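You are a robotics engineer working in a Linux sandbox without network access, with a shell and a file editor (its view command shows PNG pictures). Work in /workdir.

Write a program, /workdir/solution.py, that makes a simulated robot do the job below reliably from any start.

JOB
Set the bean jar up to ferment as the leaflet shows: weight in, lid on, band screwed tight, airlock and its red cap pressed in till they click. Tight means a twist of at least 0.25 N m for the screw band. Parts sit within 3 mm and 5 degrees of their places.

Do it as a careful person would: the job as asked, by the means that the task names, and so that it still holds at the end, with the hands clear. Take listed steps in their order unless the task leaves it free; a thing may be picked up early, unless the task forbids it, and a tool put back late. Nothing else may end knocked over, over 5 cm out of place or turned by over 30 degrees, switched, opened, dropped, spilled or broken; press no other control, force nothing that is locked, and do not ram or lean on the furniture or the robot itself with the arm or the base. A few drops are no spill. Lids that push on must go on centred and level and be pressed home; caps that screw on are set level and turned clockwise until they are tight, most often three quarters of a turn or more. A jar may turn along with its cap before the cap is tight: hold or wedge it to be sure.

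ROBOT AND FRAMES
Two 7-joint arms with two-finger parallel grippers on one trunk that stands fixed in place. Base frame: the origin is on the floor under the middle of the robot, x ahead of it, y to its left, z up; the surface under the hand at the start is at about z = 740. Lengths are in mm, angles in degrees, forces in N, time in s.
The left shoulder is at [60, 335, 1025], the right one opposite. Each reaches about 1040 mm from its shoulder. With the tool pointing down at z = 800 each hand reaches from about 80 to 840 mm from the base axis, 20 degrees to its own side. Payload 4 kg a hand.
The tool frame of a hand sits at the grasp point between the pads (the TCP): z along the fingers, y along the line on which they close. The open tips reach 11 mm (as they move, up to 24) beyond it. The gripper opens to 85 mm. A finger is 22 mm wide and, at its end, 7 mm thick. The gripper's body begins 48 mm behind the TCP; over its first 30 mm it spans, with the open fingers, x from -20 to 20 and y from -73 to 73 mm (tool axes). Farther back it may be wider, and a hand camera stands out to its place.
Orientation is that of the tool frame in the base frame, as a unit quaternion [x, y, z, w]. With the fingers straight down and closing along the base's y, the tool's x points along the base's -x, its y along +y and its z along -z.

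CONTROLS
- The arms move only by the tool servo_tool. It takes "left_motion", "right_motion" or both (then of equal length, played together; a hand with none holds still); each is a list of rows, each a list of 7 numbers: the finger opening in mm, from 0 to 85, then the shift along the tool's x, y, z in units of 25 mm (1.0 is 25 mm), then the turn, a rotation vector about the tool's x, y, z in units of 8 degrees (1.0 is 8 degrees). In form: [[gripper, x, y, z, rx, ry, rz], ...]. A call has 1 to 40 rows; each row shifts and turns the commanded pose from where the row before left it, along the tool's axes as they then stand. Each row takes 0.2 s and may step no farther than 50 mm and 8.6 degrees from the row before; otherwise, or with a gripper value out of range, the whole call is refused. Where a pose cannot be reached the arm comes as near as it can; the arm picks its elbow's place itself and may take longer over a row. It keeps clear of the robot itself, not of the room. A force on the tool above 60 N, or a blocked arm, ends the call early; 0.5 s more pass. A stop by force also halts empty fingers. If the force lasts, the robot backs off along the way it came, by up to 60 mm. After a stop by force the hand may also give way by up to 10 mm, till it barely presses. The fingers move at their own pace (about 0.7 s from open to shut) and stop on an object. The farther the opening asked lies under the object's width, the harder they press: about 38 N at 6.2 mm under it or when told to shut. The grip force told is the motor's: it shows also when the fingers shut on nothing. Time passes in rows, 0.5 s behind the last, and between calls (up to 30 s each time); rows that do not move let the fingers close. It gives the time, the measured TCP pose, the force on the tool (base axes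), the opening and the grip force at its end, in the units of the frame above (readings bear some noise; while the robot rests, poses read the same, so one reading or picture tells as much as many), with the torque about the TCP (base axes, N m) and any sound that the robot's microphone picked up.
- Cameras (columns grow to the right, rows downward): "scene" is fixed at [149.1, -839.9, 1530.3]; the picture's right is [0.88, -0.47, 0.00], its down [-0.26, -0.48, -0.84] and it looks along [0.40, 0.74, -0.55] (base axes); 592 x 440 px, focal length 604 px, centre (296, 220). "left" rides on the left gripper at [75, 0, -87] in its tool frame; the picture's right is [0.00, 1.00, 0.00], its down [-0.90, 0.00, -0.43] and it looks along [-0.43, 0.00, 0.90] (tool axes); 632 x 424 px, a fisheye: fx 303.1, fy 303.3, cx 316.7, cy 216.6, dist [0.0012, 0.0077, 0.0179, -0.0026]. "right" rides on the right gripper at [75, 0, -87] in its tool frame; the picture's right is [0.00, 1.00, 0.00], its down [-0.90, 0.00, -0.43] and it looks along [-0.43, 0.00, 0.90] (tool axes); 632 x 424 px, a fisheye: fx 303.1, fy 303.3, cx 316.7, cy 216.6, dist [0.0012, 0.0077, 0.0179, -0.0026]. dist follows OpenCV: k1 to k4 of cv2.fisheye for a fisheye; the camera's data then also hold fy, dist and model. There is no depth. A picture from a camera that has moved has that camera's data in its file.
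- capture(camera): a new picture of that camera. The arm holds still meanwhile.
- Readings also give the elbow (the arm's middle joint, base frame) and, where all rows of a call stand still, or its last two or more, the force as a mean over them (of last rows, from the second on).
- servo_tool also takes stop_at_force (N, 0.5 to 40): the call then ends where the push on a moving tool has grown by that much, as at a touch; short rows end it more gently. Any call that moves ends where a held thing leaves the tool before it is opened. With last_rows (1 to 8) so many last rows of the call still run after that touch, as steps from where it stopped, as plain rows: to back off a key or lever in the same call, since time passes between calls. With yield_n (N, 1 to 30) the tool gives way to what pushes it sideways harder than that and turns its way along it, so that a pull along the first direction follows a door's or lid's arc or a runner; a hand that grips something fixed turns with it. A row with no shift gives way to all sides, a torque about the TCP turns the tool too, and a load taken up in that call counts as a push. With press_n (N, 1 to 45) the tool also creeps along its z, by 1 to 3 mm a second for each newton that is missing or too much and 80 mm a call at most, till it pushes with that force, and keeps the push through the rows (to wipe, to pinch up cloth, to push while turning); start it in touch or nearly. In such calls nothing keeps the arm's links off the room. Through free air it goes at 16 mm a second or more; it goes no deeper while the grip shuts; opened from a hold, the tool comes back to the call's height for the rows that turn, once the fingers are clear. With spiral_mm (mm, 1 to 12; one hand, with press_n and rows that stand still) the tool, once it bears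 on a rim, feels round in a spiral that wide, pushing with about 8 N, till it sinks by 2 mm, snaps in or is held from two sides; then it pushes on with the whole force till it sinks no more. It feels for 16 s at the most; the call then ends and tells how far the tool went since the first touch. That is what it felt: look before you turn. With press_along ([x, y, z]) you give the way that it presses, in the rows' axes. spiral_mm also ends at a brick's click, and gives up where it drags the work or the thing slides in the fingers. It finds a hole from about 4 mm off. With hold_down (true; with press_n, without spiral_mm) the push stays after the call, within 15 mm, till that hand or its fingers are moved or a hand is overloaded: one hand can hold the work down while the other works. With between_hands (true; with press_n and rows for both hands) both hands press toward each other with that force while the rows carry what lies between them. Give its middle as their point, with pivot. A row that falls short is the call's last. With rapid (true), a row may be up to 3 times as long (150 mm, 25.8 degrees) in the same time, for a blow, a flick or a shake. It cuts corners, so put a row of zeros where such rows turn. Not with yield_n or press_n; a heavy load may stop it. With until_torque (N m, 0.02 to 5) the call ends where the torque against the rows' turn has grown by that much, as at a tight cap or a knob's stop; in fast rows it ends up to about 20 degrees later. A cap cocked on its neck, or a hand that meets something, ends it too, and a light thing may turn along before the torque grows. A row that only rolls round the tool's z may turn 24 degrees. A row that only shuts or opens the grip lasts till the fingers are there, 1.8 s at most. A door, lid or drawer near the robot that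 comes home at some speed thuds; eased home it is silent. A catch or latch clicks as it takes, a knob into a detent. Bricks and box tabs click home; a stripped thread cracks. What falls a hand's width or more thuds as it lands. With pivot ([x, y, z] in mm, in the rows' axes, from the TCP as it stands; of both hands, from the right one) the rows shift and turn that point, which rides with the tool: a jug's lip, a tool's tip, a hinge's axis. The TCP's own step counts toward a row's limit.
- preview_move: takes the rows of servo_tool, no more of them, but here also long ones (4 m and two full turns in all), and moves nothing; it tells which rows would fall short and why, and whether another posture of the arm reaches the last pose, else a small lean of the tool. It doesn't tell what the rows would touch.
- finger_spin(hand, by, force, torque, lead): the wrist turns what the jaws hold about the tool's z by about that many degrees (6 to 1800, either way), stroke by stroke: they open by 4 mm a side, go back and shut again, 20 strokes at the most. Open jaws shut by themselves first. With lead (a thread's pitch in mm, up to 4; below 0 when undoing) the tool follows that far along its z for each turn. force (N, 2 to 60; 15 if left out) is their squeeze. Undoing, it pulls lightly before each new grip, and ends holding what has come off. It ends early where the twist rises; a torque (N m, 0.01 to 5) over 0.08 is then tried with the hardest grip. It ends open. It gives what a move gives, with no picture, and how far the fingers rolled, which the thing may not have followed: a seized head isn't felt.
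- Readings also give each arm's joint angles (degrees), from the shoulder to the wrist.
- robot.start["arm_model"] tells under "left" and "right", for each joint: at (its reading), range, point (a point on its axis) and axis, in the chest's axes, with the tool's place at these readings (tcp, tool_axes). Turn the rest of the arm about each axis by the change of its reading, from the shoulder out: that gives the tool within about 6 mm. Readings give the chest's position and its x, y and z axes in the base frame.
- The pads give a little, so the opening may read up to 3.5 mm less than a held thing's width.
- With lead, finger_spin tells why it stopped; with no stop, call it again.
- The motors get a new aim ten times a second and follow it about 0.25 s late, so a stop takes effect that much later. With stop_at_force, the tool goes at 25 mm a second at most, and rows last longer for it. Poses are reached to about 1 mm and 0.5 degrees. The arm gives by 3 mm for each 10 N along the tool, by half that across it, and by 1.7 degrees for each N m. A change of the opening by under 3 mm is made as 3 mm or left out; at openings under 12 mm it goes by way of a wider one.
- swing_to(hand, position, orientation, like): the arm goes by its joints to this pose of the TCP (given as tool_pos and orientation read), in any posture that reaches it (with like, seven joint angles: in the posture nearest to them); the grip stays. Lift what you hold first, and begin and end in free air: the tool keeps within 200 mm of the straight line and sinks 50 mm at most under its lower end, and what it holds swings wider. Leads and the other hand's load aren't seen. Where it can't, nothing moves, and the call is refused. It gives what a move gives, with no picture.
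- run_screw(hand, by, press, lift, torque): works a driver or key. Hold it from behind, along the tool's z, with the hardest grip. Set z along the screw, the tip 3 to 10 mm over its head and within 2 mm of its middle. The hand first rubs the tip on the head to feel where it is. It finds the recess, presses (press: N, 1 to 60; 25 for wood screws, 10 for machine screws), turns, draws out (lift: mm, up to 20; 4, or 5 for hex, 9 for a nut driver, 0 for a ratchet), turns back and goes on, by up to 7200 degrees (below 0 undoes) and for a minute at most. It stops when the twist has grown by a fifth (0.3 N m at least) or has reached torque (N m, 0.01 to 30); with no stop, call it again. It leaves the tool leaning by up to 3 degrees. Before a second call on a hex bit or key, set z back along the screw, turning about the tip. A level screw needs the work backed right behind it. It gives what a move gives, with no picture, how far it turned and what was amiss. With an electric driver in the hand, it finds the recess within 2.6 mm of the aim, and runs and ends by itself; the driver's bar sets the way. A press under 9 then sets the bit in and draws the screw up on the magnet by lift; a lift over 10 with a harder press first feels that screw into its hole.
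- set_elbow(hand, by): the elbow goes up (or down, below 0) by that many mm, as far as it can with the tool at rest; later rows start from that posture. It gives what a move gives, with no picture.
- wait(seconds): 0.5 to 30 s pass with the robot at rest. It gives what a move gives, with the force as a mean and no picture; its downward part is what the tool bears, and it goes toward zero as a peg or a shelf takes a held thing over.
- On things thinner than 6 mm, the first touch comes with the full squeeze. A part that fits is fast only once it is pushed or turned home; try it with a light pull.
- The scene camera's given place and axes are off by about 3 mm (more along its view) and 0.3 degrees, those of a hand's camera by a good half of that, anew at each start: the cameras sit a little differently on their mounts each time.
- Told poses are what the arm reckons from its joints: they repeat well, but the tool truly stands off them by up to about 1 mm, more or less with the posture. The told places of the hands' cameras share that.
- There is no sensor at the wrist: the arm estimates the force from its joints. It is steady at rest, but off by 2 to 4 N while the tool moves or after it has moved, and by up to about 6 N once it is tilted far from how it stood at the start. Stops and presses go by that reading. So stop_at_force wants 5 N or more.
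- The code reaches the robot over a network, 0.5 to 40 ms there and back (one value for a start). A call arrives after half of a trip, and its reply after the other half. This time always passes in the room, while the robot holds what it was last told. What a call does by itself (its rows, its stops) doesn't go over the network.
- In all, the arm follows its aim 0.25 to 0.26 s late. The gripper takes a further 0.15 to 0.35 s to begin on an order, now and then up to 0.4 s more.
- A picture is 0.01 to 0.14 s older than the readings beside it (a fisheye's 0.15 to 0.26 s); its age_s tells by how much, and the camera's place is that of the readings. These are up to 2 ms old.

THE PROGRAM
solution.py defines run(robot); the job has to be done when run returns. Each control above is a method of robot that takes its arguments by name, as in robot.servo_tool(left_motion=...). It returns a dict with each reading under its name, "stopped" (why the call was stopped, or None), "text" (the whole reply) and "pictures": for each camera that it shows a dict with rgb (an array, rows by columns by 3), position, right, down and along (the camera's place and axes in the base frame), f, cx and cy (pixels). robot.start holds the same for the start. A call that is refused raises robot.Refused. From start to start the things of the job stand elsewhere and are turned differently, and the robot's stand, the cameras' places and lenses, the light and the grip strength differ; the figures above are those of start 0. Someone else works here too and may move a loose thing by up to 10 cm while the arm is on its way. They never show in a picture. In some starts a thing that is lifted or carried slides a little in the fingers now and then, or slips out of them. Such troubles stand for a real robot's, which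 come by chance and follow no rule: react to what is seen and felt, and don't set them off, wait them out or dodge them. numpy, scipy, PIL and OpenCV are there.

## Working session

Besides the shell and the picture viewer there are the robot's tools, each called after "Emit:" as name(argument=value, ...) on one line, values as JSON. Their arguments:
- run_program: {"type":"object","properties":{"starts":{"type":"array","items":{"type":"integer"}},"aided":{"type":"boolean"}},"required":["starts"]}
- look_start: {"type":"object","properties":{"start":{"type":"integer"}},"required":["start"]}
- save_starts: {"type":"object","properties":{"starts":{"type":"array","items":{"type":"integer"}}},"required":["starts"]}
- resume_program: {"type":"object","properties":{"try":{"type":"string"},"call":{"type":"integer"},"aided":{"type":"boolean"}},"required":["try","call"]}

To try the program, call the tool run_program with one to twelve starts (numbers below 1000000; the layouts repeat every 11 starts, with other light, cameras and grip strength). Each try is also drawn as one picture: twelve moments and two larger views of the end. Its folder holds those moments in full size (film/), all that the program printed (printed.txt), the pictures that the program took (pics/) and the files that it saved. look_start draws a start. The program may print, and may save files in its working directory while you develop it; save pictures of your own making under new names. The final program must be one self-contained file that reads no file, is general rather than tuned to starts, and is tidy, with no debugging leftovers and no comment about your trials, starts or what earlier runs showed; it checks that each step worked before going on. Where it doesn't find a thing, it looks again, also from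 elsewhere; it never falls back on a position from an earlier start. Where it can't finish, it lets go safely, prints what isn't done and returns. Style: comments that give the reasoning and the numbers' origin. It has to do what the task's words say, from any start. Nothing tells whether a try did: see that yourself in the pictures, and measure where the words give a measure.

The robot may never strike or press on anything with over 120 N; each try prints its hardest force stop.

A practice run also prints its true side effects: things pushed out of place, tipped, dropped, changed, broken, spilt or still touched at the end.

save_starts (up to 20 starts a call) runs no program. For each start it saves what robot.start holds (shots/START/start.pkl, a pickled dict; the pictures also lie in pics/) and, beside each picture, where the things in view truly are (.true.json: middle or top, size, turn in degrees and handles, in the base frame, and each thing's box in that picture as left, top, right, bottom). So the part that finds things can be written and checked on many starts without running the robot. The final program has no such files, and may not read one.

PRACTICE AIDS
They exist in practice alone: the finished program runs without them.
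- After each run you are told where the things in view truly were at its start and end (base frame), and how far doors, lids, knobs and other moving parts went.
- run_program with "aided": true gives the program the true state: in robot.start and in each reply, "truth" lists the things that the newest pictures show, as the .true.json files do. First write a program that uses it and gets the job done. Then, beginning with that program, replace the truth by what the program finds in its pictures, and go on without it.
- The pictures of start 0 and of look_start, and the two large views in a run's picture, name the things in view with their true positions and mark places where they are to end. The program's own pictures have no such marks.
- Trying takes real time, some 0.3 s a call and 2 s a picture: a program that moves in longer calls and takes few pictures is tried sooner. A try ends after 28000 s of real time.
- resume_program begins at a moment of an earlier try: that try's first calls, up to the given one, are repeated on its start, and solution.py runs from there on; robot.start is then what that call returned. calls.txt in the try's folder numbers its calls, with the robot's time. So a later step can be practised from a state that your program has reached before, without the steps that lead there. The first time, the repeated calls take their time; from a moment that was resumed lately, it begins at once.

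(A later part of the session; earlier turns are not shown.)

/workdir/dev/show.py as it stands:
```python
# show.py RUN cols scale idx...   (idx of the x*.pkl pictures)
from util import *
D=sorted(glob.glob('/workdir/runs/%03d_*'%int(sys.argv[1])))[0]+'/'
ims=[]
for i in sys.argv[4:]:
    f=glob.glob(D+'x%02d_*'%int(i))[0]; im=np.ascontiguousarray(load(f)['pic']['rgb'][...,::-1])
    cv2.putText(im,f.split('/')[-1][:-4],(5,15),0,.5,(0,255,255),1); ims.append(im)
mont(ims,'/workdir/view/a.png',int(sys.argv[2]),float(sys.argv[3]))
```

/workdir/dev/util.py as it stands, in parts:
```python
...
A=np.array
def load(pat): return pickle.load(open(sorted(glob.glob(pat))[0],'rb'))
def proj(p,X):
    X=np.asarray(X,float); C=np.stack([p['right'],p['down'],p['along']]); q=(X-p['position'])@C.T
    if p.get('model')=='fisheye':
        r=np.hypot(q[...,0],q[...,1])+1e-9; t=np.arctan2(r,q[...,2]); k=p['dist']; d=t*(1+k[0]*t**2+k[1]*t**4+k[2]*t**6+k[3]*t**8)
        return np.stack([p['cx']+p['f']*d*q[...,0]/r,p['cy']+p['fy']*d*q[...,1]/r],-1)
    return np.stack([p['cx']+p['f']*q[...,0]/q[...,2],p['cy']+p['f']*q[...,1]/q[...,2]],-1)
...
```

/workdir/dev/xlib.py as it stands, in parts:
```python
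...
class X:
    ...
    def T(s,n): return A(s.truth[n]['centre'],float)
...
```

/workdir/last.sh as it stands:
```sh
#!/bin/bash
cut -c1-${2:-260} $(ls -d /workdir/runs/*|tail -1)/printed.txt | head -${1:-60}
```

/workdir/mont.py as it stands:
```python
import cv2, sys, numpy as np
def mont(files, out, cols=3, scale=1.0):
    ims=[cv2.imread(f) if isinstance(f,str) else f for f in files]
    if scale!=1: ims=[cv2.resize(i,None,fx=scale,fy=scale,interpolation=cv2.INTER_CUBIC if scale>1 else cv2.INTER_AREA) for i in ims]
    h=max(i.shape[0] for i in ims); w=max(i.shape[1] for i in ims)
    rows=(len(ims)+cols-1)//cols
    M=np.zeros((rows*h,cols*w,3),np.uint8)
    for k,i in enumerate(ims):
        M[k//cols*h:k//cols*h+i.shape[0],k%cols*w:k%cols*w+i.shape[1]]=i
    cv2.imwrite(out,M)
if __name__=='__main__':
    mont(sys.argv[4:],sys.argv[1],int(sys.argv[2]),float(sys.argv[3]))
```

Emit:
resume_program(try="010_start9", call=144, aided=true)

```text
start 9: the program ran to its end; ended at 298 s after 31 calls; force stops 0; side effects: none; picture: runs/012_start9/film.png
truly, at the start (base frame, mm): bean jar middle [690.0, -15.0, 807.0], turned -83.0 degrees; pickle weight middle [704.0, 149.0, 761.0], turned -20.0 degrees; vented lid middle [732.0, 269.0, 759.0], turned 105.0 degrees; screw band middle [604.0, 129.0, 757.0], turned -35.0 degrees; airlock middle [575.0, -249.0, 764.0], turned 36.0 degrees; airlock cap middle [662.0, -168.0, 755.0], turned -97.0 degrees; pale green peg board middle [681.0, -252.0, 754.0], turned -97.0 degrees; pale green board middle [664.0, 195.0, 744.0], turned -78.0 degrees
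truly, at the end (base frame, mm): bean jar middle [491.0, -40.0, 807.0], turned -82.0 degrees; pickle weight middle [676.0, 218.0, 761.0], turned -19.0 degrees; vented lid middle [491.0, -40.0, 880.0], turned 104.0 degrees; screw band middle [491.0, -40.0, 871.0], turned 142.0 degrees; airlock middle [491.0, -40.0, 920.0], turned -110.0 degrees; airlock cap middle [492.0, -40.0, 964.0], turned -99.0 degrees; pale green board middle [664.0, 195.0, 744.0], turned -78.0 degrees; pale green peg board middle [681.0, -252.0, 754.0], turned -97.0 degrees
 [491.2, -40.4, 983.4] F [-1.6, 0.3, 2.5] T [-0.03, -0.4, 0.06] w 37.6 34.3 J [19, 33, -25, 75, 14, 74, 24]  
    TRUE airlock cap [491.0, -40.0, 965.0] -98.0 3 [957.0, 974.0]
 right t 286.2 pos [492.4, -38.7, 982.5] F [-1.2, 0.6, 14.4] T [-0.01, -0.35, -0.01] w 37.6 33.8 J [19, 33, -25, 75, 14, 73, 24]  
    TRUE airlock cap [492.0, -38.0, 965.0] -98.0 2 [956.0, 973.0]
 right t 288.4 pos [492.7, -38.4, 982.3] F [-2.2, -0.4, 21.9] T [-0.09, -0.28, 0.0] w 37.6 33.8 J [19, 33, -25, 75, 14, 73, 24]  
    TRUE airlock cap [493.0, -38.0, 964.0] -98.0 2 [956.0, 973.0]
 right t 290.5 pos [493.3, -37.6, 977.2] F [-4.3, -1.3, 29.3] T [0.03, -0.3, -0.07] w 37.6 34.2 J [19, 34, -25, 75, 14, 72, 24]  {'heard': 'snap'}
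    TRUE airlock cap [493.0, -37.0, 963.0] -99.0 2 [955.0, 972.0]
 right t 292.6 pos [493.0, -37.5, 945.7] F [-2.3, -1.4, 22.0] T [0.12, -0.14, -0.02] w 38.4 31.4 J [19, 35, -25, 79, 15, 68, 23]  
    TRUE airlock cap [492.0, -39.0, 963.0] -99.0 1 [956.0, 971.0]
8.4
right_grasp_force: 31.4
right_joint angles: [19.2, 35.7, -25.3, 79.0, 15.5, 68.0, 23.6]
right_elbow: [291.9, -254.9, 1368.0]
right joints allow a turn about the tool's z of: [250.0, -180.0]
chest position: [-0.3, 0.1, 1024.9]
chest axes: [[1.0, 0.0, 0.0004], [0.0, 1.0, 0.0], [-0.0004, 0.0, 1.0]]
 right t 293.6 pos [493.0, -37.5, 945.7] F [-2.5, -1.5, 21.9] T [0.13, -0.17, -0.03] w 38.4 31.9 J [19, 35, -25, 79, 15, 68, 23]  
 right t 295.6 pos [492.9, -37.7, 946.0] F [-1.4, -0.5, 0.5] T [0.13, -0.23, -0.03] w 60.0 0.1 J [19, 35, -25, 79, 15, 67, 23]  
 right t 297.7 pos [490.4, -42.1, 1005.9] F [-1.9, -0.3, -0.3] T [0.1, -0.19, 0.07] w 60.0 0.1 J [19, 33, -25, 71, 13, 79, 25]  
   off [ -0.6  -1.1 -14.1] 0.95
time: 297.7
left_tool_pos: [420.1, 130.0, 1029.9]
left_orientation: [0.382, 0.821, -0.179, 0.384]
left_contact_force: [0.1, 0.1, -1.3]
left_ft_torque: [-0.18, -0.26, 0.05]
left_gripper_width: 85.2
left_grasp_force: 0.0
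left_joint angles: [-83.9, 12.9, -97.4, 134.8, -70.4, 18.6, -76.2]
left_elbow: [57.0, 419.0, 1435.9]
right_tool_pos: [490.4, -42.1, 1005.9]
right_orientation: [0.819, 0.574, -0.008, -0.002]
right_contact_force: [-1.9, -0.3, -0.3]
right_ft_torque: [0.1, -0.19, 0.07]
right_gripper_width: 60.0
right_grasp_force: 0.1
right_joint angles: [19.3, 33.4, -25.9, 71.3, 13.9, 79.2, 25.9]
right_elbow: [279.1, -259.9, 1377.0]
right joints allow a turn about the tool's z of: [250.0, -180.0]
chest position: [0.1, 0.1, 1024.9]
chest axes: [[1.0, 0.0, 0.0], [0.0, 1.0, 0.0], [0.0, 0.0, 1.0]]
```

```bash
cd /workdir; ./last.sh 26 400 | sed 's/ J \[[^]]*\]//; s/ right t [0-9.]*//' | cut -c1-230 | tail -12; cd dev; python3 show.py 9 3 .9 1 2 3; mv ../view/a.png ../view/b.png;  python3 show.py 12 3 .9 0 2 3 4 10 12; cd ..; python3 mont.py view/a.png 1 1 view/a.png view/b.png; python3 -c "
import cv2; a=cv2.imread('/workdir/view/a.png'); cv2.imwrite('/workdir/view/a.png',a[:1146])"
```

```text
    TRUE airlock cap [491.0, -41.0, 1012.0] -97.0 0 [1005.0, 1020.0]
 pos [491.8, -39.9, 999.7] F [-2.4, 0.3, -0.6] T [-0.02, -0.48, -0.04] w 37.6 34.1  
    TRUE airlock [491.0, -41.0, 921.0] -110.0 0 [874.0, 967.0]
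    TRUE airlock cap [491.0, -39.0, 982.0] -98.0 0 [974.0, 989.0]
 pos [491.5, -40.4, 990.8] F [-1.1, -1.2, 0.3] T [0.14, -0.23, -0.08] w 37.6 33.9 stopped in row 7 (right hand): the force on the tool changed by as much as was asked; the commanded pose now l 
    TRUE airlock [491.0, -41.0, 921.0] -110.0 0 [874.0, 967.0]
    TRUE airlock cap [491.0, -40.0, 973.0] -98.0 0 [965.0, 980.0]
 pos [491.2, -40.4, 983.4] F [-1.6, 0.3, 2.5] T [-0.03, -0.4, 0.06] w 37.6 34.3  
    TRUE airlock cap [491.0, -40.0, 965.0] -98.0 3 [957.0, 974.0]
 pos [492.4, -38.7, 982.5] F [-1.2, 0.6, 14.4] T [-0.01, -0.35, -0.01] w 37.6 33.8  
    TRUE airlock cap [492.0, -38.0, 965.0] -98.0 2 [956.0, 973.0]
 pos [492.7, -38.4, 982.3] F [-2.2, -0.4, 21.9] T [-0.09, -0.28, 0.0] w 37.6 33.8  Traceback (most recent call last):
  File "/workdir/dev/show.py", line 6, in <module>
    f=glob.glob(D+'x%02d_*'%int(i))[0]; im=np.ascontiguousarray(load(f)['pic']['rgb'][...,::-1])
      ~~~~~~~~~~~~~~~~~~~~~~~~~~~~~^^^
IndexError: list index out of range
[ WARN:0@0.009] global loadsave.cpp:275 findDecoder imread_('view/a.png'): can't open/read file: check file path/integrity
Traceback (most recent call last):
  File "/workdir/mont.py", line 12, in <module>
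    mont(sys.argv[4:],sys.argv[1],int(sys.argv[2]),float(sys.argv[3]))
    ~~~~^^^^^^^^^^^^^^^^^^^^^^^^^^^^^^^^^^^^^^^^^^^^^^^^^^^^^^^^^^^^^^
  File "/workdir/mont.py", line 5, in mont
    h=max(i.shape[0] for i in ims); w=max(i.shape[1] for i in ims)
  File "/workdir/mont.py", line 5, in <genexpr>
    h=max(i.shape[0] for i in ims); w=max(i.shape[1] for i in ims)
          ^^^^^^^
AttributeError: 'NoneType' object has no attribute 'shape'
[ WARN:0@0.008] global loadsave.cpp:275 findDecoder imread_('/workdir/view/a.png'): can't open/read file: check file path/integrity
Traceback (most recent call last):
  File "<string>", line 2, in <module>
    import cv2; a=cv2.imread('/workdir/view/a.png'); cv2.imwrite('/workdir/view/a.png',a[:1146])
                                                                                       ~^^^^^^^
TypeError: 'NoneType' object is not subscriptable
```

```bash
cd /workdir/dev; python3 show.py 12 3 .9 0 2 3 4 9 10; cat > v.py <<'E'
from util import *
a=cv2.imread('/workdir/view/a.png'); b=cv2.imread('/workdir/view/b.png')
ims=[]
for s,h in((0,'left'),(3,'right'),(7,'left')):
    d=pickle.load(open(f'../shots/{s}/start.pkl','rb')); p=d['pictures'][h]; R=Rot.from_quat(d[h+'_orientation']).as_matrix(); t=A(d[h+'_tool_pos'])
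    print(np.round(R.T@(p['position']-t),2),np.round(R.T@p['along'],4),np.round(R.T@p['right'],4))
    im=cv2.resize(np.ascontiguousarray((255*(p['rgb'][245:365,135:245,::-1]/255)**.6).astype(np.uint8)),None,fx=5,fy=5,interpolation=cv2.INTER_CUBIC)
    P=A([[-11,-42.5,-26],[-11,-42.5,11],[11,-42.5,11],[11,-49.5,11],[11,-49.5,-26],[11,-42.5,-26],[11,-42.5,11]])
    u=(proj(p,t+P@R.T)-[135,245]+.5)*5
    cv2.polylines(im,[u.astype(np.int32)],False,(0,255,255)); ims.append(im)
c=np.hstack(ims); c=np.pad(c,((0,0),(0,a.shape[1]-c.shape[1]),(0,0)))
cv2.imwrite('/workdir/view/a.png',np.vstack([a,b,c]))
E
python3 v.py
```

```text
[ 76.33   0.8  -87.35] [-0.4295 -0.0017  0.9031] [5.0e-04 1.0e+00 2.1e-03]
[ 74.63   0.37 -87.25] [-0.4311 -0.002   0.9024] [-7.0e-04  1.0e+00  1.9e-03]
[ 74.23   1.   -87.45] [-0.4313  0.0017  0.9022] [ 5.0e-04  1.0e+00 -1.6e-03]
```

View /workdir/view/a.png

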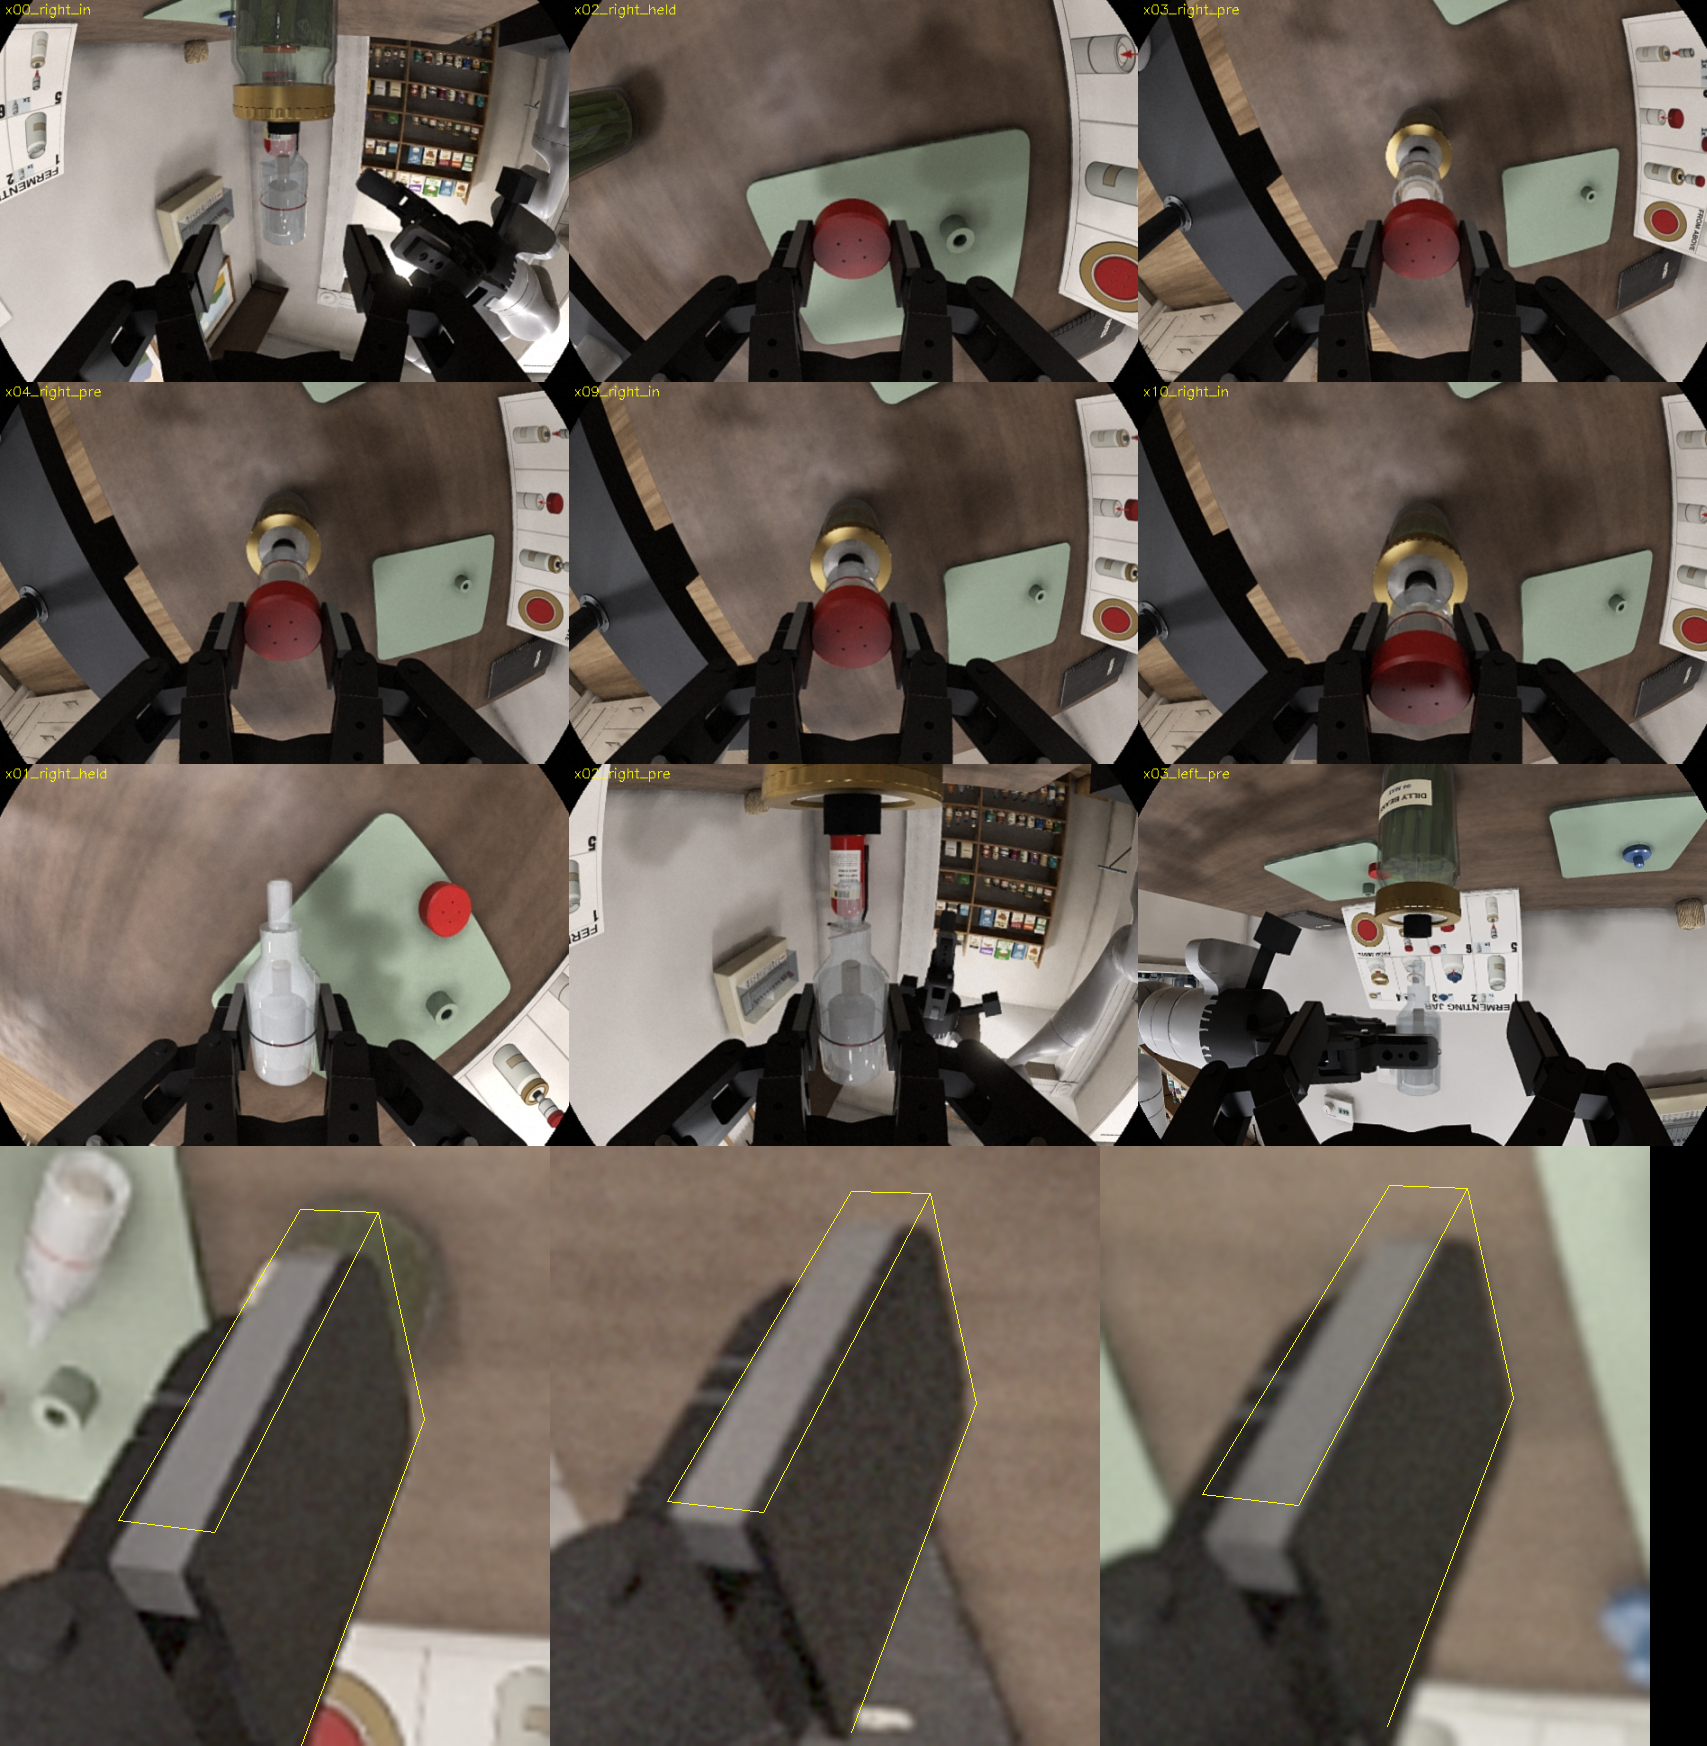

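```bash
cd /workdir; ls; ls dev runs shots/0 shots/0/pics; cat dev/xlib.py dev/kin.py dev/util.py
```

```text
b.sh
dev
last.sh
mont.py
pics
runs
shots
solution.py
start0
view
dev:
e1.py
e2.py
e3.py
e4.py
e5.py
e6.py
e7.py
e8.py
k1.py
kin.py
model9.py
show.py
util.py
v.py
xlib.py

runs:
002_start0
003_start0
004_start9
005_start9
006_start9
007_start9
008_start9
009_start9
010_start9
011_start9
012_start9

shots/0:
pics
start.pkl

shots/0/pics:
000_left.json
000_left.png
000_left.true.json
000_right.json
000_right.png
000_right.true.json
000_scene.json
000_scene.png
000_scene.true.json
import numpy as np, cv2, pickle, time
from scipy.spatial.transform import Rotation as Rot
A=np.array
def unit(v): v=A(v,float); return v/np.linalg.norm(v)
def rot(axis,deg): return Rot.from_rotvec(unit(axis)*np.radians(deg)).as_matrix()
DOWN=np.diag([-1.,1,-1])
def down(yaw=0,pitch=0): return rot([0,0,1],yaw)@rot([0,1,0],-pitch)@DOWN
class X:
    def __init__(s,robot):
        s.r=robot; s.last=robot.start; s.n=0
        s.grip={h:min(85.,robot.start[h+'_gripper_width']) for h in('left','right')}
        s.truth={}
        s.note(robot.start)
    def note(s,o):
        s.last={**s.last,**o}
        t=o.get('truth')
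        if t:
            if isinstance(t,dict): t=t.get('things',t)
            for k in t: s.truth[k['name']]=k
        return o
    def pose(s,h): return A(s.last[h+'_tool_pos'],float),Rot.from_quat(s.last[h+'_orientation']).as_matrix()
    def rows(s,h,p1,R1,step=40,turn=8,n=None,frm=None):
        p0,R0=frm or s.pose(h); p1=A(p1,float)
        rv=Rot.from_matrix(R0.T@R1).as_rotvec()
        n=n or max(1,int(np.ceil(max(np.linalg.norm(p1-p0)/step,np.degrees(np.linalg.norm(rv))/turn))))
        out=[]
        for i in range(n):
            R=R0@Rot.from_rotvec(rv*i/n).as_matrix()
            out.append([float(s.grip[h]),*map(float,R.T@(p1-p0)/n/25),*map(float,np.degrees(rv)/n/8)])
        return out
    def servo(s,h,rows,**k):
        for i in range(0,len(rows),40):
            o=s.note(s.r.servo_tool(**{h+'_motion':rows[i:i+40]},**k))
            if o['stopped']: break
        s.show(h,o)
        return o
    def show(s,h,o,tag=''):
        print(tag,h,'t',o.get('time'),'pos',o[h+'_tool_pos'],'F',o[h+'_contact_force'],'T',o[h+'_ft_torque'],'w',o[h+'_gripper_width'],o[h+'_grasp_force'],'J',[int(j) for j in o[h+'_joint angles']],(o['stopped'] or '')[:110], {k:v for k,v in o.items() if not k.startswith(('left','right','chest','stopped')) and k not in('text','time','pictures','truth')} or '')
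    def go(s,h,p,R=None,step=40,turn=8,**k):
        if R is None: R=s.pose(h)[1]
        o=s.servo(h,s.rows(h,p,R,step,turn),**k)
        q,Q=s.pose(h); e=np.linalg.norm(q-p); a=np.degrees(Rot.from_matrix(Q.T@R).magnitude())
        if (e>3 or a>1.5) and not o['stopped']: print('   off',np.round(q-p,1),round(a,2))
        if (e>10 or a>5) and not k: print(o['text']); raise SystemExit
        return o
    def fingers(s,h,w,n=2):
        s.grip[h]=w
        return s.servo(h,[[float(w),0,0,0,0,0,0]]*n)
    def cap(s,c,tag=''):
        o=s.note(s.r.capture(camera=c)); p=o['pictures'][c]
        pickle.dump(dict(pic=p,truth=o.get('truth'),read={k:v for k,v in s.last.items() if k not in('pictures','text','truth')}),open('x%02d_%s_%s.pkl'%(s.n,c,tag),'wb')); s.n+=1
        return p
    def P(s,*ns):
        for n in ns: t=s.truth[n]; print('    TRUE',n,t['centre'],t['yaw'],t['tilt'],t['foot_top_z'])
    def T(s,n): return A(s.truth[n]['centre'],float)
CAM=A([75.,0,-87]); ALONG=unit([-.43,0,.9])
def view(target,dist,R):
    return A(target,float)-R@(CAM+ALONG*dist)
def ori(az,pitch,yaw):
    """tool z leaning by pitch toward azimuth az, after a yaw about the vertical"""
    a=np.radians(az)
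    return rot([np.sin(a),-np.cos(a),0],pitch)@rot([0,0,1],yaw)@DOWN
def tip(w): return 24.3-57.15+np.sqrt(57.15**2-(w/2-5.85)**2)
class Chain:
    def __init__(s, model, chest):
        s.at=A(model['at'],float); s.range=A(model['range'],float)
        s.point=A(model['point'],float)+chest; s.axis=A([unit(a) for a in model['axis']])
        s.tcp=A(model['tcp'],float)+chest; s.axes=Rot.from_matrix(A(model['tool_axes'],float).T).as_matrix()
        s.K=A([np.cross(np.eye(3),a) for a in s.axis]); s.K2=s.K@s.K
    def forward(s,q):
        t=np.radians(q-s.at); E=np.eye(3)+np.sin(t)[:,None,None]*s.K+(1-np.cos(t))[:,None,None]*s.K2
        R=np.eye(3); o=np.zeros(3); P=np.empty((7,3)); Ax=np.empty((7,3))
        for i in range(7):
            P[i]=R@s.point[i]+o; Ax[i]=R@s.axis[i]; R=R@E[i]; o=P[i]-R@s.point[i]
        return R@s.tcp+o,R@s.axes,P,Ax
    def solve(s,p,R,q,elbow=None,n=40):
        q=A(q,float)
        for it in range(n):
            p0,R0,P,Ax=s.forward(q)
            e=np.r_[p-p0,300*Rot.from_matrix(R@R0.T).as_rotvec()]
            J=np.vstack([np.cross(Ax,p0-P).T,300*Ax.T])
            if elbow is not None:
                Je=np.cross(Ax,P[3]-P).T; Je[:,3:]=0
                nrm=unit(np.cross(P[5]-P[1],P[3]-P[1]))
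                J=np.vstack([J,nrm@Je]); e=np.r_[e,nrm@(elbow-P[3])]
            if np.abs(e).max()<.3: return q
            d=np.degrees(J.T@np.linalg.solve(J@J.T+100*np.eye(len(e)),e))
            q+=d*min(1,25/np.abs(d).max())
        return None
def elb(c,p,R,sw):
    S=c.point[1]; Wr=p-309*R[:,2]; d=np.linalg.norm(Wr-S); u=(Wr-S)/d
    a=(420.8**2-314.4**2+d*d)/2/d; r=np.sqrt(max(420.8**2-a*a,0)); up=unit(A([0,0,1.])-u*u[2])
    return S+a*u+r*rot(u,-sw*np.sign(S[1]))@up
def post(c,p,R,sw=15):
    p=A(p,float); q=c.solve(p,R,[0,40,-15,100,0,30,0],elb(c,p,R,sw),80)
    wrap=lambda q:(q+180)%360-180
    q=wrap(q); q2=wrap(q*[1,1,1,1,1,-1,1]+[0,0,0,0,180,0,180])
    return min((q,q2),key=lambda q:max(abs(q[4])+40,abs(q[6])))
def swing(x,h,p,R,sw=15):
    c=Chain(x.model[h],A([0,0,1024.8])); q=post(c,p,R,sw); print('like',np.round(q))
    o=x.note(x.r.swing_to(hand=h,position=[float(v) for v in p],orientation=Rot.from_matrix(R).as_quat().tolist(),like=q.tolist())); x.show(h,o,'swing'); return o
import pickle, glob, numpy as np, cv2, sys
sys.path.insert(0,'/workdir')
from mont import mont
from scipy.spatial.transform import Rotation as Rot
A=np.array
def load(pat): return pickle.load(open(sorted(glob.glob(pat))[0],'rb'))
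def proj(p,X):
    X=np.asarray(X,float); C=np.stack([p['right'],p['down'],p['along']]); q=(X-p['position'])@C.T
    if p.get('model')=='fisheye':
        r=np.hypot(q[...,0],q[...,1])+1e-9; t=np.arctan2(r,q[...,2]); k=p['dist']; d=t*(1+k[0]*t**2+k[1]*t**4+k[2]*t**6+k[3]*t**8)
        return np.stack([p['cx']+p['f']*d*q[...,0]/r,p['cy']+p['fy']*d*q[...,1]/r],-1)
    return np.stack([p['cx']+p['f']*q[...,0]/q[...,2],p['cy']+p['f']*q[...,1]/q[...,2]],-1)
def rect(p,o,u,v,ur,vr,s=4,grid=10,gamma=1.0):
    """picture on the plane o+a*u+b*v, with a grid in mm; b grows upward"""
    a=np.arange(ur[0],ur[1],1/s); b=np.arange(vr[1],vr[0],-1/s)
    X=A(o,float)+a[None,:,None]*A(u,float)+b[:,None,None]*A(v,float)
    m=proj(p,X).astype(np.float32)
    im=cv2.remap(np.ascontiguousarray(p['rgb'][...,::-1]),m[...,0],m[...,1],cv2.INTER_CUBIC)
    im=(255*(im/255.)**gamma).astype(np.uint8)
    if grid:
        for g in range(int(np.ceil(ur[0]/grid))*grid,int(ur[1]),grid):
            xx=int((g-ur[0])*s); cv2.putText(im,str(g),(xx-8,12),0,.35,(0,255,255),1)
            for g2 in range(int(np.ceil(vr[0]/grid))*grid,int(vr[1]),grid):
                yy=int((vr[1]-g2)*s); cv2.circle(im,(xx,yy),1,(0,255,255),-1)
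        for g2 in range(int(np.ceil(vr[0]/grid))*grid,int(vr[1]),grid):
            cv2.putText(im,str(g2),(0,int((vr[1]-g2)*s)+4),0,.35,(0,255,255),1)
    return im
```

```bash
cd /workdir; for f in dev/e*.py; do echo "#### $f"; cat $f; done | head -400; nproc; free -g; python3 -c "import cv2, scipy, numpy; print(cv2.__version__, scipy.__version__, numpy.__version__)"
```

```text
#### dev/e1.py
def run(robot):
    x=X(robot)
    print(robot.start.get('truth'))
    o=x.go('left',x.pose('left')[0]+[0,0,10]); print(o['text']); print(o.keys(), o['pictures'].keys())
    for h,names in (('left',['screw band','pickle weight','vented lid']),('right',['airlock','airlock cap'])):
        for n in names:
            t=x.T(n); R=down()
            x.go(h,[t[0],t[1],930],R)
            x.go(h,[t[0],t[1],t[2]+45],R); x.cap(h,n.replace(' ','_'))
            x.go(h,[t[0],t[1],t[2]+100],R); x.cap(h,n.replace(' ','_'))
            x.go(h,[t[0],t[1],930],R)
        x.go(h,[450,250 if h=='left' else -250,1000],R)
    t=x.T('bean jar'); h='left'
    x.go(h,[t[0],t[1],950],R); x.cap(h,'jar')
    x.go(h,[t[0],t[1],900],R); x.cap(h,'jar')
    x.go(h,[t[0],t[1],950],R)
    x.go(h,[t[0]-50,t[1]+50,950],down(-30,40))
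    R=down(-30,65)
    x.go(h,view([t[0],t[1],850],170,R),R); x.cap(h,'jarside')
    x.cap('scene')
#### dev/e2.py
def run(robot):
    x=X(robot)
    # the right camera looks at the left hand from the side
    x.go('left',[520,60,900],down(0))
    R=down(70,64)
    x.go('right',[450,-200,1000],down(40,30))
    x.go('right',view([520,60,990],330,R),R); x.cap('right','hand0')
    x.go('left',[520,60,900],down(70)); x.cap('right','hand70')
    x.fingers('left',62,4); x.cap('right','hand70_62');x.cap('left','own62')
    x.fingers('left',38,4); x.cap('right','hand70_38');x.cap('left','own38')
    x.fingers('left',15,4); x.cap('right','hand70_15');x.cap('left','own15')
    x.fingers('left',0,4); x.cap('right','hand70_0');x.cap('left','own0')
    x.go('left',[520,60,900],down(160)); x.cap('right','hand160')
    x.fingers('left',85,4)
    x.go('left',[450,300,1000],down(90))
    x.go('left',[450,300,1000],down(0))
    # low views of parts
    x.go('right',[450,-250,1000],down(0,40))
    for h,names in (('left',['screw band','pickle weight','vented lid']),('right',['airlock','airlock cap'])):
        for n in names:
            t=x.T(n); R=down(0,35)
            p=view(t,150,R); p[2]+=12
            x.go(h,p+[0,0,80],R); x.go(h,p,R); x.cap(h,n.replace(' ','_')); x.go(h,p+[0,0,80],R)
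        x.go(h,[450,250 if h=='left' else -250,1000],R)
    print(x.truth)
#### dev/e3.py
def run(robot):
    x=X(robot); Z=A([0,0,1.])
    J=x.T('bean jar'); W=A([490,-40,0.]); az=55
    h='right'; u=A([np.cos(np.radians(az)),np.sin(np.radians(az)),0])
    x.go(h,[450,-250,1000],ori(0,0,180+az))
    R=ori(az,72,180+az); g=A([J[0],J[1],830])-5*u
    x.go(h,g-90*u+60*Z,R); x.cap(h,'jar')
    x.go(h,g-90*u,R);x.cap(h,'jar'); x.go(h,g,R,step=15,stop_at_force=10); x.fingers(h,0,5)
    x.go(h,g+15*Z,R,step=5); x.show(h,x.note(robot.wait(seconds=1)))
    g2=A([W[0],W[1],830])-5*u
    x.go(h,g2+15*Z,R,step=15); x.cap('scene'); x.P('bean jar')
    x.go(h,g2,R,step=3); x.fingers(h,85,5); x.cap('scene'); x.P('bean jar')
    J=x.T('bean jar')
    R=ori(az,88,180+az); g=A([J[0],J[1],808])-7*u
    x.go(h,g-10*u+5*Z,R,step=10); x.go(h,g,R,step=5); x.fingers(h,0,5); x.cap(h,'hold'); x.cap('scene'); x.P('bean jar')
    J=x.T('bean jar')
    h='left'; R=ori(0,0,az+180)
    x.go(h,[450,200,1000],ori(0,0,120)); x.go(h,[450,200,1000],R)
    x.go(h,[J[0],J[1],960],R); x.cap(h,'rim'); x.go(h,[J[0],J[1],920],R); x.cap(h,'rim'); x.go(h,[J[0],J[1],960],R)
    for n,w,zt,zend in (('pickle weight',14,761,843+13),('vented lid',20,758,875+6)):
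        t=x.T(n); x.grip[h]=w+25
        x.go(h,[t[0],t[1],960],R); x.go(h,[t[0],t[1],830],R); x.cap(h,'over')
        x.go(h,[t[0],t[1],zt+tip(w)],R,step=15); x.fingers(h,0,5)
        x.go(h,[t[0],t[1],830],R,step=15); x.cap(h,'held'); x.go(h,[t[0],t[1],950],R,step=25)
        x.go(h,[J[0],J[1],950],R,step=25); x.cap(h,'held'); x.P(n)
        x.go(h,[J[0],J[1],920],R,step=15); x.cap(h,'held'); x.cap('right','side')
        x.go(h,[J[0],J[1],zend+tip(w)-6],R,step=2,stop_at_force=6); x.cap(h,'in'); x.cap('right','side'); x.P(n)
        x.fingers(h,w+5,3); x.go(h,[J[0],J[1],950],R,step=10); x.cap(h,'after'); x.cap('right','side'); x.P(n)
    x.cap('scene')
#### dev/e4.py
def run(robot):
    x=X(robot); Z=A([0,0,1.])
    h='left'
    p0=x.pose(h)[0]; c=p0.copy()
    for d in ([0,0,0],[0,0,0],[.5,0,0],[.5,0,0],[.5,0,0],[.5,0,0],[0,.5,0],[0,.5,0],[0,.5,0],[0,.5,0],[20,0,0],[0,0,0],[-20,0,0],[0,0,0],[0,-20,0],[0,20,0],[0,0,-20],[0,0,20],[-2,-2,0],[0,0,0]):
        c=c+d; o=x.note(robot.servo_tool(left_motion=[[85,*(DOWN.T@A(d)/25).tolist(),0,0,0]])); print(d,np.round(x.pose(h)[0]-c,1),o['left_orientation'],o['left_contact_force'])
    J=x.T('bean jar'); W=A([490,-40,0.]); az=70
    h='right'; u=A([np.cos(np.radians(az)),np.sin(np.radians(az)),0])
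    R=ori(az,72,180+az); g=A([J[0],J[1],830])-5*u
    swing(x,h,g-90*u+90*Z,R)
    x.go(h,g-90*u,R); x.go(h,g,R,step=15); x.fingers(h,0,1)
    x.go(h,g+15*Z,R,step=5)
    g2=A([W[0],W[1],830])-5*u
    x.go(h,g2+15*Z,R,step=15)
    x.go(h,g2,R,step=3); x.fingers(h,85,1); x.cap('scene'); x.P('bean jar')
    J=x.T('bean jar')
    R=ori(az,88,180+az); g=A([J[0],J[1],808])-7*u
    x.go(h,g-10*u+5*Z,R,step=10); x.go(h,g,R,step=5); x.fingers(h,0,1); x.cap('scene'); x.P('bean jar')
    J=x.T('bean jar')
    h='left'; R=ori(0,0,az+180)
    swing(x,h,[450,200,1000],R)
    for n,w,zt,zend in (('pickle weight',14,761,843+13),('vented lid',20,758,875+6)):
        t=x.T(n); x.grip[h]=w+25
        x.go(h,[t[0],t[1],960],R); x.go(h,[t[0],t[1],830],R)
        x.go(h,[t[0],t[1],zt+tip(w)],R,step=15); x.fingers(h,0,1)
        x.go(h,[t[0],t[1],950],R,step=25)
        x.go(h,[J[0],J[1],950],R,step=25)
        x.go(h,[J[0],J[1],920],R,step=15)
        x.go(h,[J[0],J[1],zend+tip(w)-6],R,step=2,stop_at_force=6)
        x.fingers(h,w+5,3); x.go(h,[J[0],J[1],950],R,step=10); x.cap(h,'after'); x.P(n)
    n='screw band'; t=x.T(n); x.grip[h]=85; w=61
    x.go(h,[t[0],t[1],950],R); x.go(h,[t[0],t[1],830],R); x.cap(h,'band')
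    x.go(h,[t[0],t[1],752+tip(w)],R,step=15); x.fingers(h,0,1)
    x.go(h,[t[0],t[1],950],R,step=25); x.cap(h,'held')
    x.go(h,[J[0],J[1],950],R,step=25); x.go(h,[J[0],J[1],925],R,step=10); x.cap(h,'held'); x.P(n)
    x.go(h,[J[0],J[1],905],R,step=10); x.cap(h,'held'); x.cap('right','side'); x.P(n)
    x.go(h,[J[0],J[1],880],R,step=2,stop_at_force=6); x.cap('right','side'); x.P(n,'vented lid')
#### dev/e5.py
def run(robot):
    x=X(robot); h='left'; x.grip={'left':0,'right':0}
    o=x.note(robot.finger_spin(hand='left',by=900,force=30,torque=0.5,lead=4)); x.show(h,o); print(o['text'][-600:])
    x.cap('right','s'); x.P('screw band','bean jar')
    x.fingers(h,0,1)
    for i in range(14):
        o=x.servo(h,[[0,0,0,0,0,0,.125]]*1); print('   ',i+1,'right T',o['right_ft_torque'],o['right_contact_force'], round(np.degrees(np.arctan2(*x.pose(h)[1][1::-1,0])),1))
        if i%4==3: x.cap('right','s'); x.P('screw band','bean jar')
    x.fingers(h,85,1); x.cap('right','s'); x.P('screw band','bean jar')
    p,R=x.pose(h); x.go(h,p+[0,0,40],R,step=10); x.cap(h,'done'); x.cap('right','s')
#### dev/e6.py
def run(robot):
    x=X(robot); Z=A([0,0,1.]); x.grip={'left':85,'right':0}
    x.go('left',[490,0,1000]); 
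    h='right'; x.fingers(h,85,1); p,R=x.pose(h); x.go(h,p-70*R[:,2]+10*Z,R,step=20); x.go(h,p-70*R[:,2]+170*Z,R)
    J=A([491,-40,0.])
    swing(x,'left',[450,200,1000],ori(0,0,0))
    t=x.T('airlock'); d=A([np.cos(np.radians(124)),np.sin(np.radians(124)),0]); R=ori(0,0,124-180)
    g=t-15*d; g[2]=775
    swing(x,h,g+200*Z,R); x.grip[h]=60
    x.go(h,g+70*Z,R); x.cap(h,'air'); x.go(h,g,R,step=15); x.fingers(h,0,1); x.go(h,g+60*Z,R,step=15); x.cap(h,'held'); x.P('airlock')
    x.go(h,g+230*Z,R)
    az=70; R=ori(az,90,az); u=R[:,2]
    g=J-11*u+(892+61.5+15)*Z
    swing(x,h,g+30*Z-60*u,R); x.go(h,g+30*Z,R,step=15);  x.go(h,g,R,step=15); x.cap(h,'pre'); x.P('airlock','vented lid')
    Rl=ori(-20,60,-20); swing(x,'left',view(J+910*Z,190,Rl)+50*Z,Rl); x.go('left',view(J+910*Z,190,Rl),Rl); x.cap('left','pre'); x.P('airlock','vented lid')
#### dev/e7.py
def run(robot):
    x=X(robot); Z=A([0,0,1.]); x.grip={'left':85,'right':0}; h='right'
    x.servo(h,[[0,.08,0,0,0,0,0]]*20,stop_at_force=6); x.cap(h,'touch'); x.cap('left','touch'); x.P('airlock')
    for i in range(24):
        o=x.servo(h,[[0,.04,0,0,0,0,0]]); 
        if o['right_contact_force'][2]>42: break
    print(o['text'][-300:])
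    x.cap(h,'in'); x.cap('left','in'); x.P('airlock','bean jar')
    x.fingers(h,60,1); x.cap('left','in'); x.P('airlock','bean jar')
    p,R=x.pose(h); x.go(h,p-70*R[:,2]+10*Z,R,step=20); x.cap(h,'in')
    x.go('left',[400,150,1050],x.pose('left')[1])
    t=x.T('airlock cap'); R=ori(0,0,-110); g=A([t[0],t[1],751+tip(38)])
    swing(x,h,[520,-230,1020],R); x.go(h,g+200*Z,R); x.grip[h]=65
    x.go(h,g+60*Z,R); x.cap(h,'cap'); x.go(h,g,R,step=15); x.fingers(h,0,1); x.go(h,g+60*Z,R,step=15); x.cap(h,'held'); x.P('airlock cap')
    x.go(h,[600,-150,1040],R); J=x.T('airlock')
    x.go(h,[J[0],J[1],1040],R); x.cap(h,'pre');x.P('airlock','airlock cap'); x.go(h,[J[0],J[1],1010],R,step=10); x.cap(h,'pre'); x.P('airlock','airlock cap')
    x.servo(h,[[0,0,0,.08,0,0,0]]*20,stop_at_force=6); x.cap(h,'touch'); x.P('airlock','airlock cap')
    for i in range(24):
        o=x.servo(h,[[0,0,0,.04,0,0,0]]); 
        if o['right_contact_force'][2]>42: break
    x.cap(h,'in'); x.P('airlock','airlock cap')
    x.fingers(h,60,1); x.go(h,[J[0],J[1],1060],R,step=10); x.cap(h,'done'); x.cap('left','done'); x.P('airlock','airlock cap')
#### dev/e8.py
def run(robot):
    x=X(robot); Z=A([0,0,1.]); x.grip={'left':85,'right':60}; h='right'
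    x.cap(h,'in')
    swing(x,'left',[420,130,1030],ori(-50,50,-50))
    t=x.T('airlock cap'); R=ori(0,0,-110); g=A([t[0],t[1],751+tip(38)])
    x.go(h,[440,-200,1020])
    swing(x,h,[520,-230,1020],R); x.go(h,g+200*Z,R); x.grip[h]=65
    x.go(h,g+60*Z,R); x.cap(h,'cap'); x.go(h,g,R,step=15); x.fingers(h,0,1); x.go(h,g+60*Z,R,step=15); x.cap(h,'held'); x.P('airlock cap')
    x.go(h,[620,-150,1030],R); J=x.T('airlock')
    x.go(h,[J[0],J[1],1030],R); x.cap(h,'pre');x.P('airlock','airlock cap'); x.go(h,[J[0],J[1],1000],R,step=10); x.cap(h,'pre'); x.P('airlock','airlock cap')
    x.servo(h,[[0,0,0,.08,0,0,0]]*20,stop_at_force=6); x.cap(h,'touch'); x.P('airlock','airlock cap')
    for f in (8,15,22,30,40):
        o=x.servo(h,[[0,0,0,0,0,0,0]]*8,press_n=f); x.cap(h,'in'); x.P('airlock cap')
    print(o['text'][-300:])
    x.servo(h,[[0,0,0,0,0,0,0]]*2)
    x.fingers(h,60,1); x.go(h,[J[0],J[1],1020],R,step=10); x.cap(h,'done'); x.cap('left','done'); x.P('airlock','airlock cap')
2
               total        used        free      shared  buff/cache   available
Mem:               3           0           3           0           0           3
Swap:              0           0           0
4.12.0 1.16.1 2.3.5
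```

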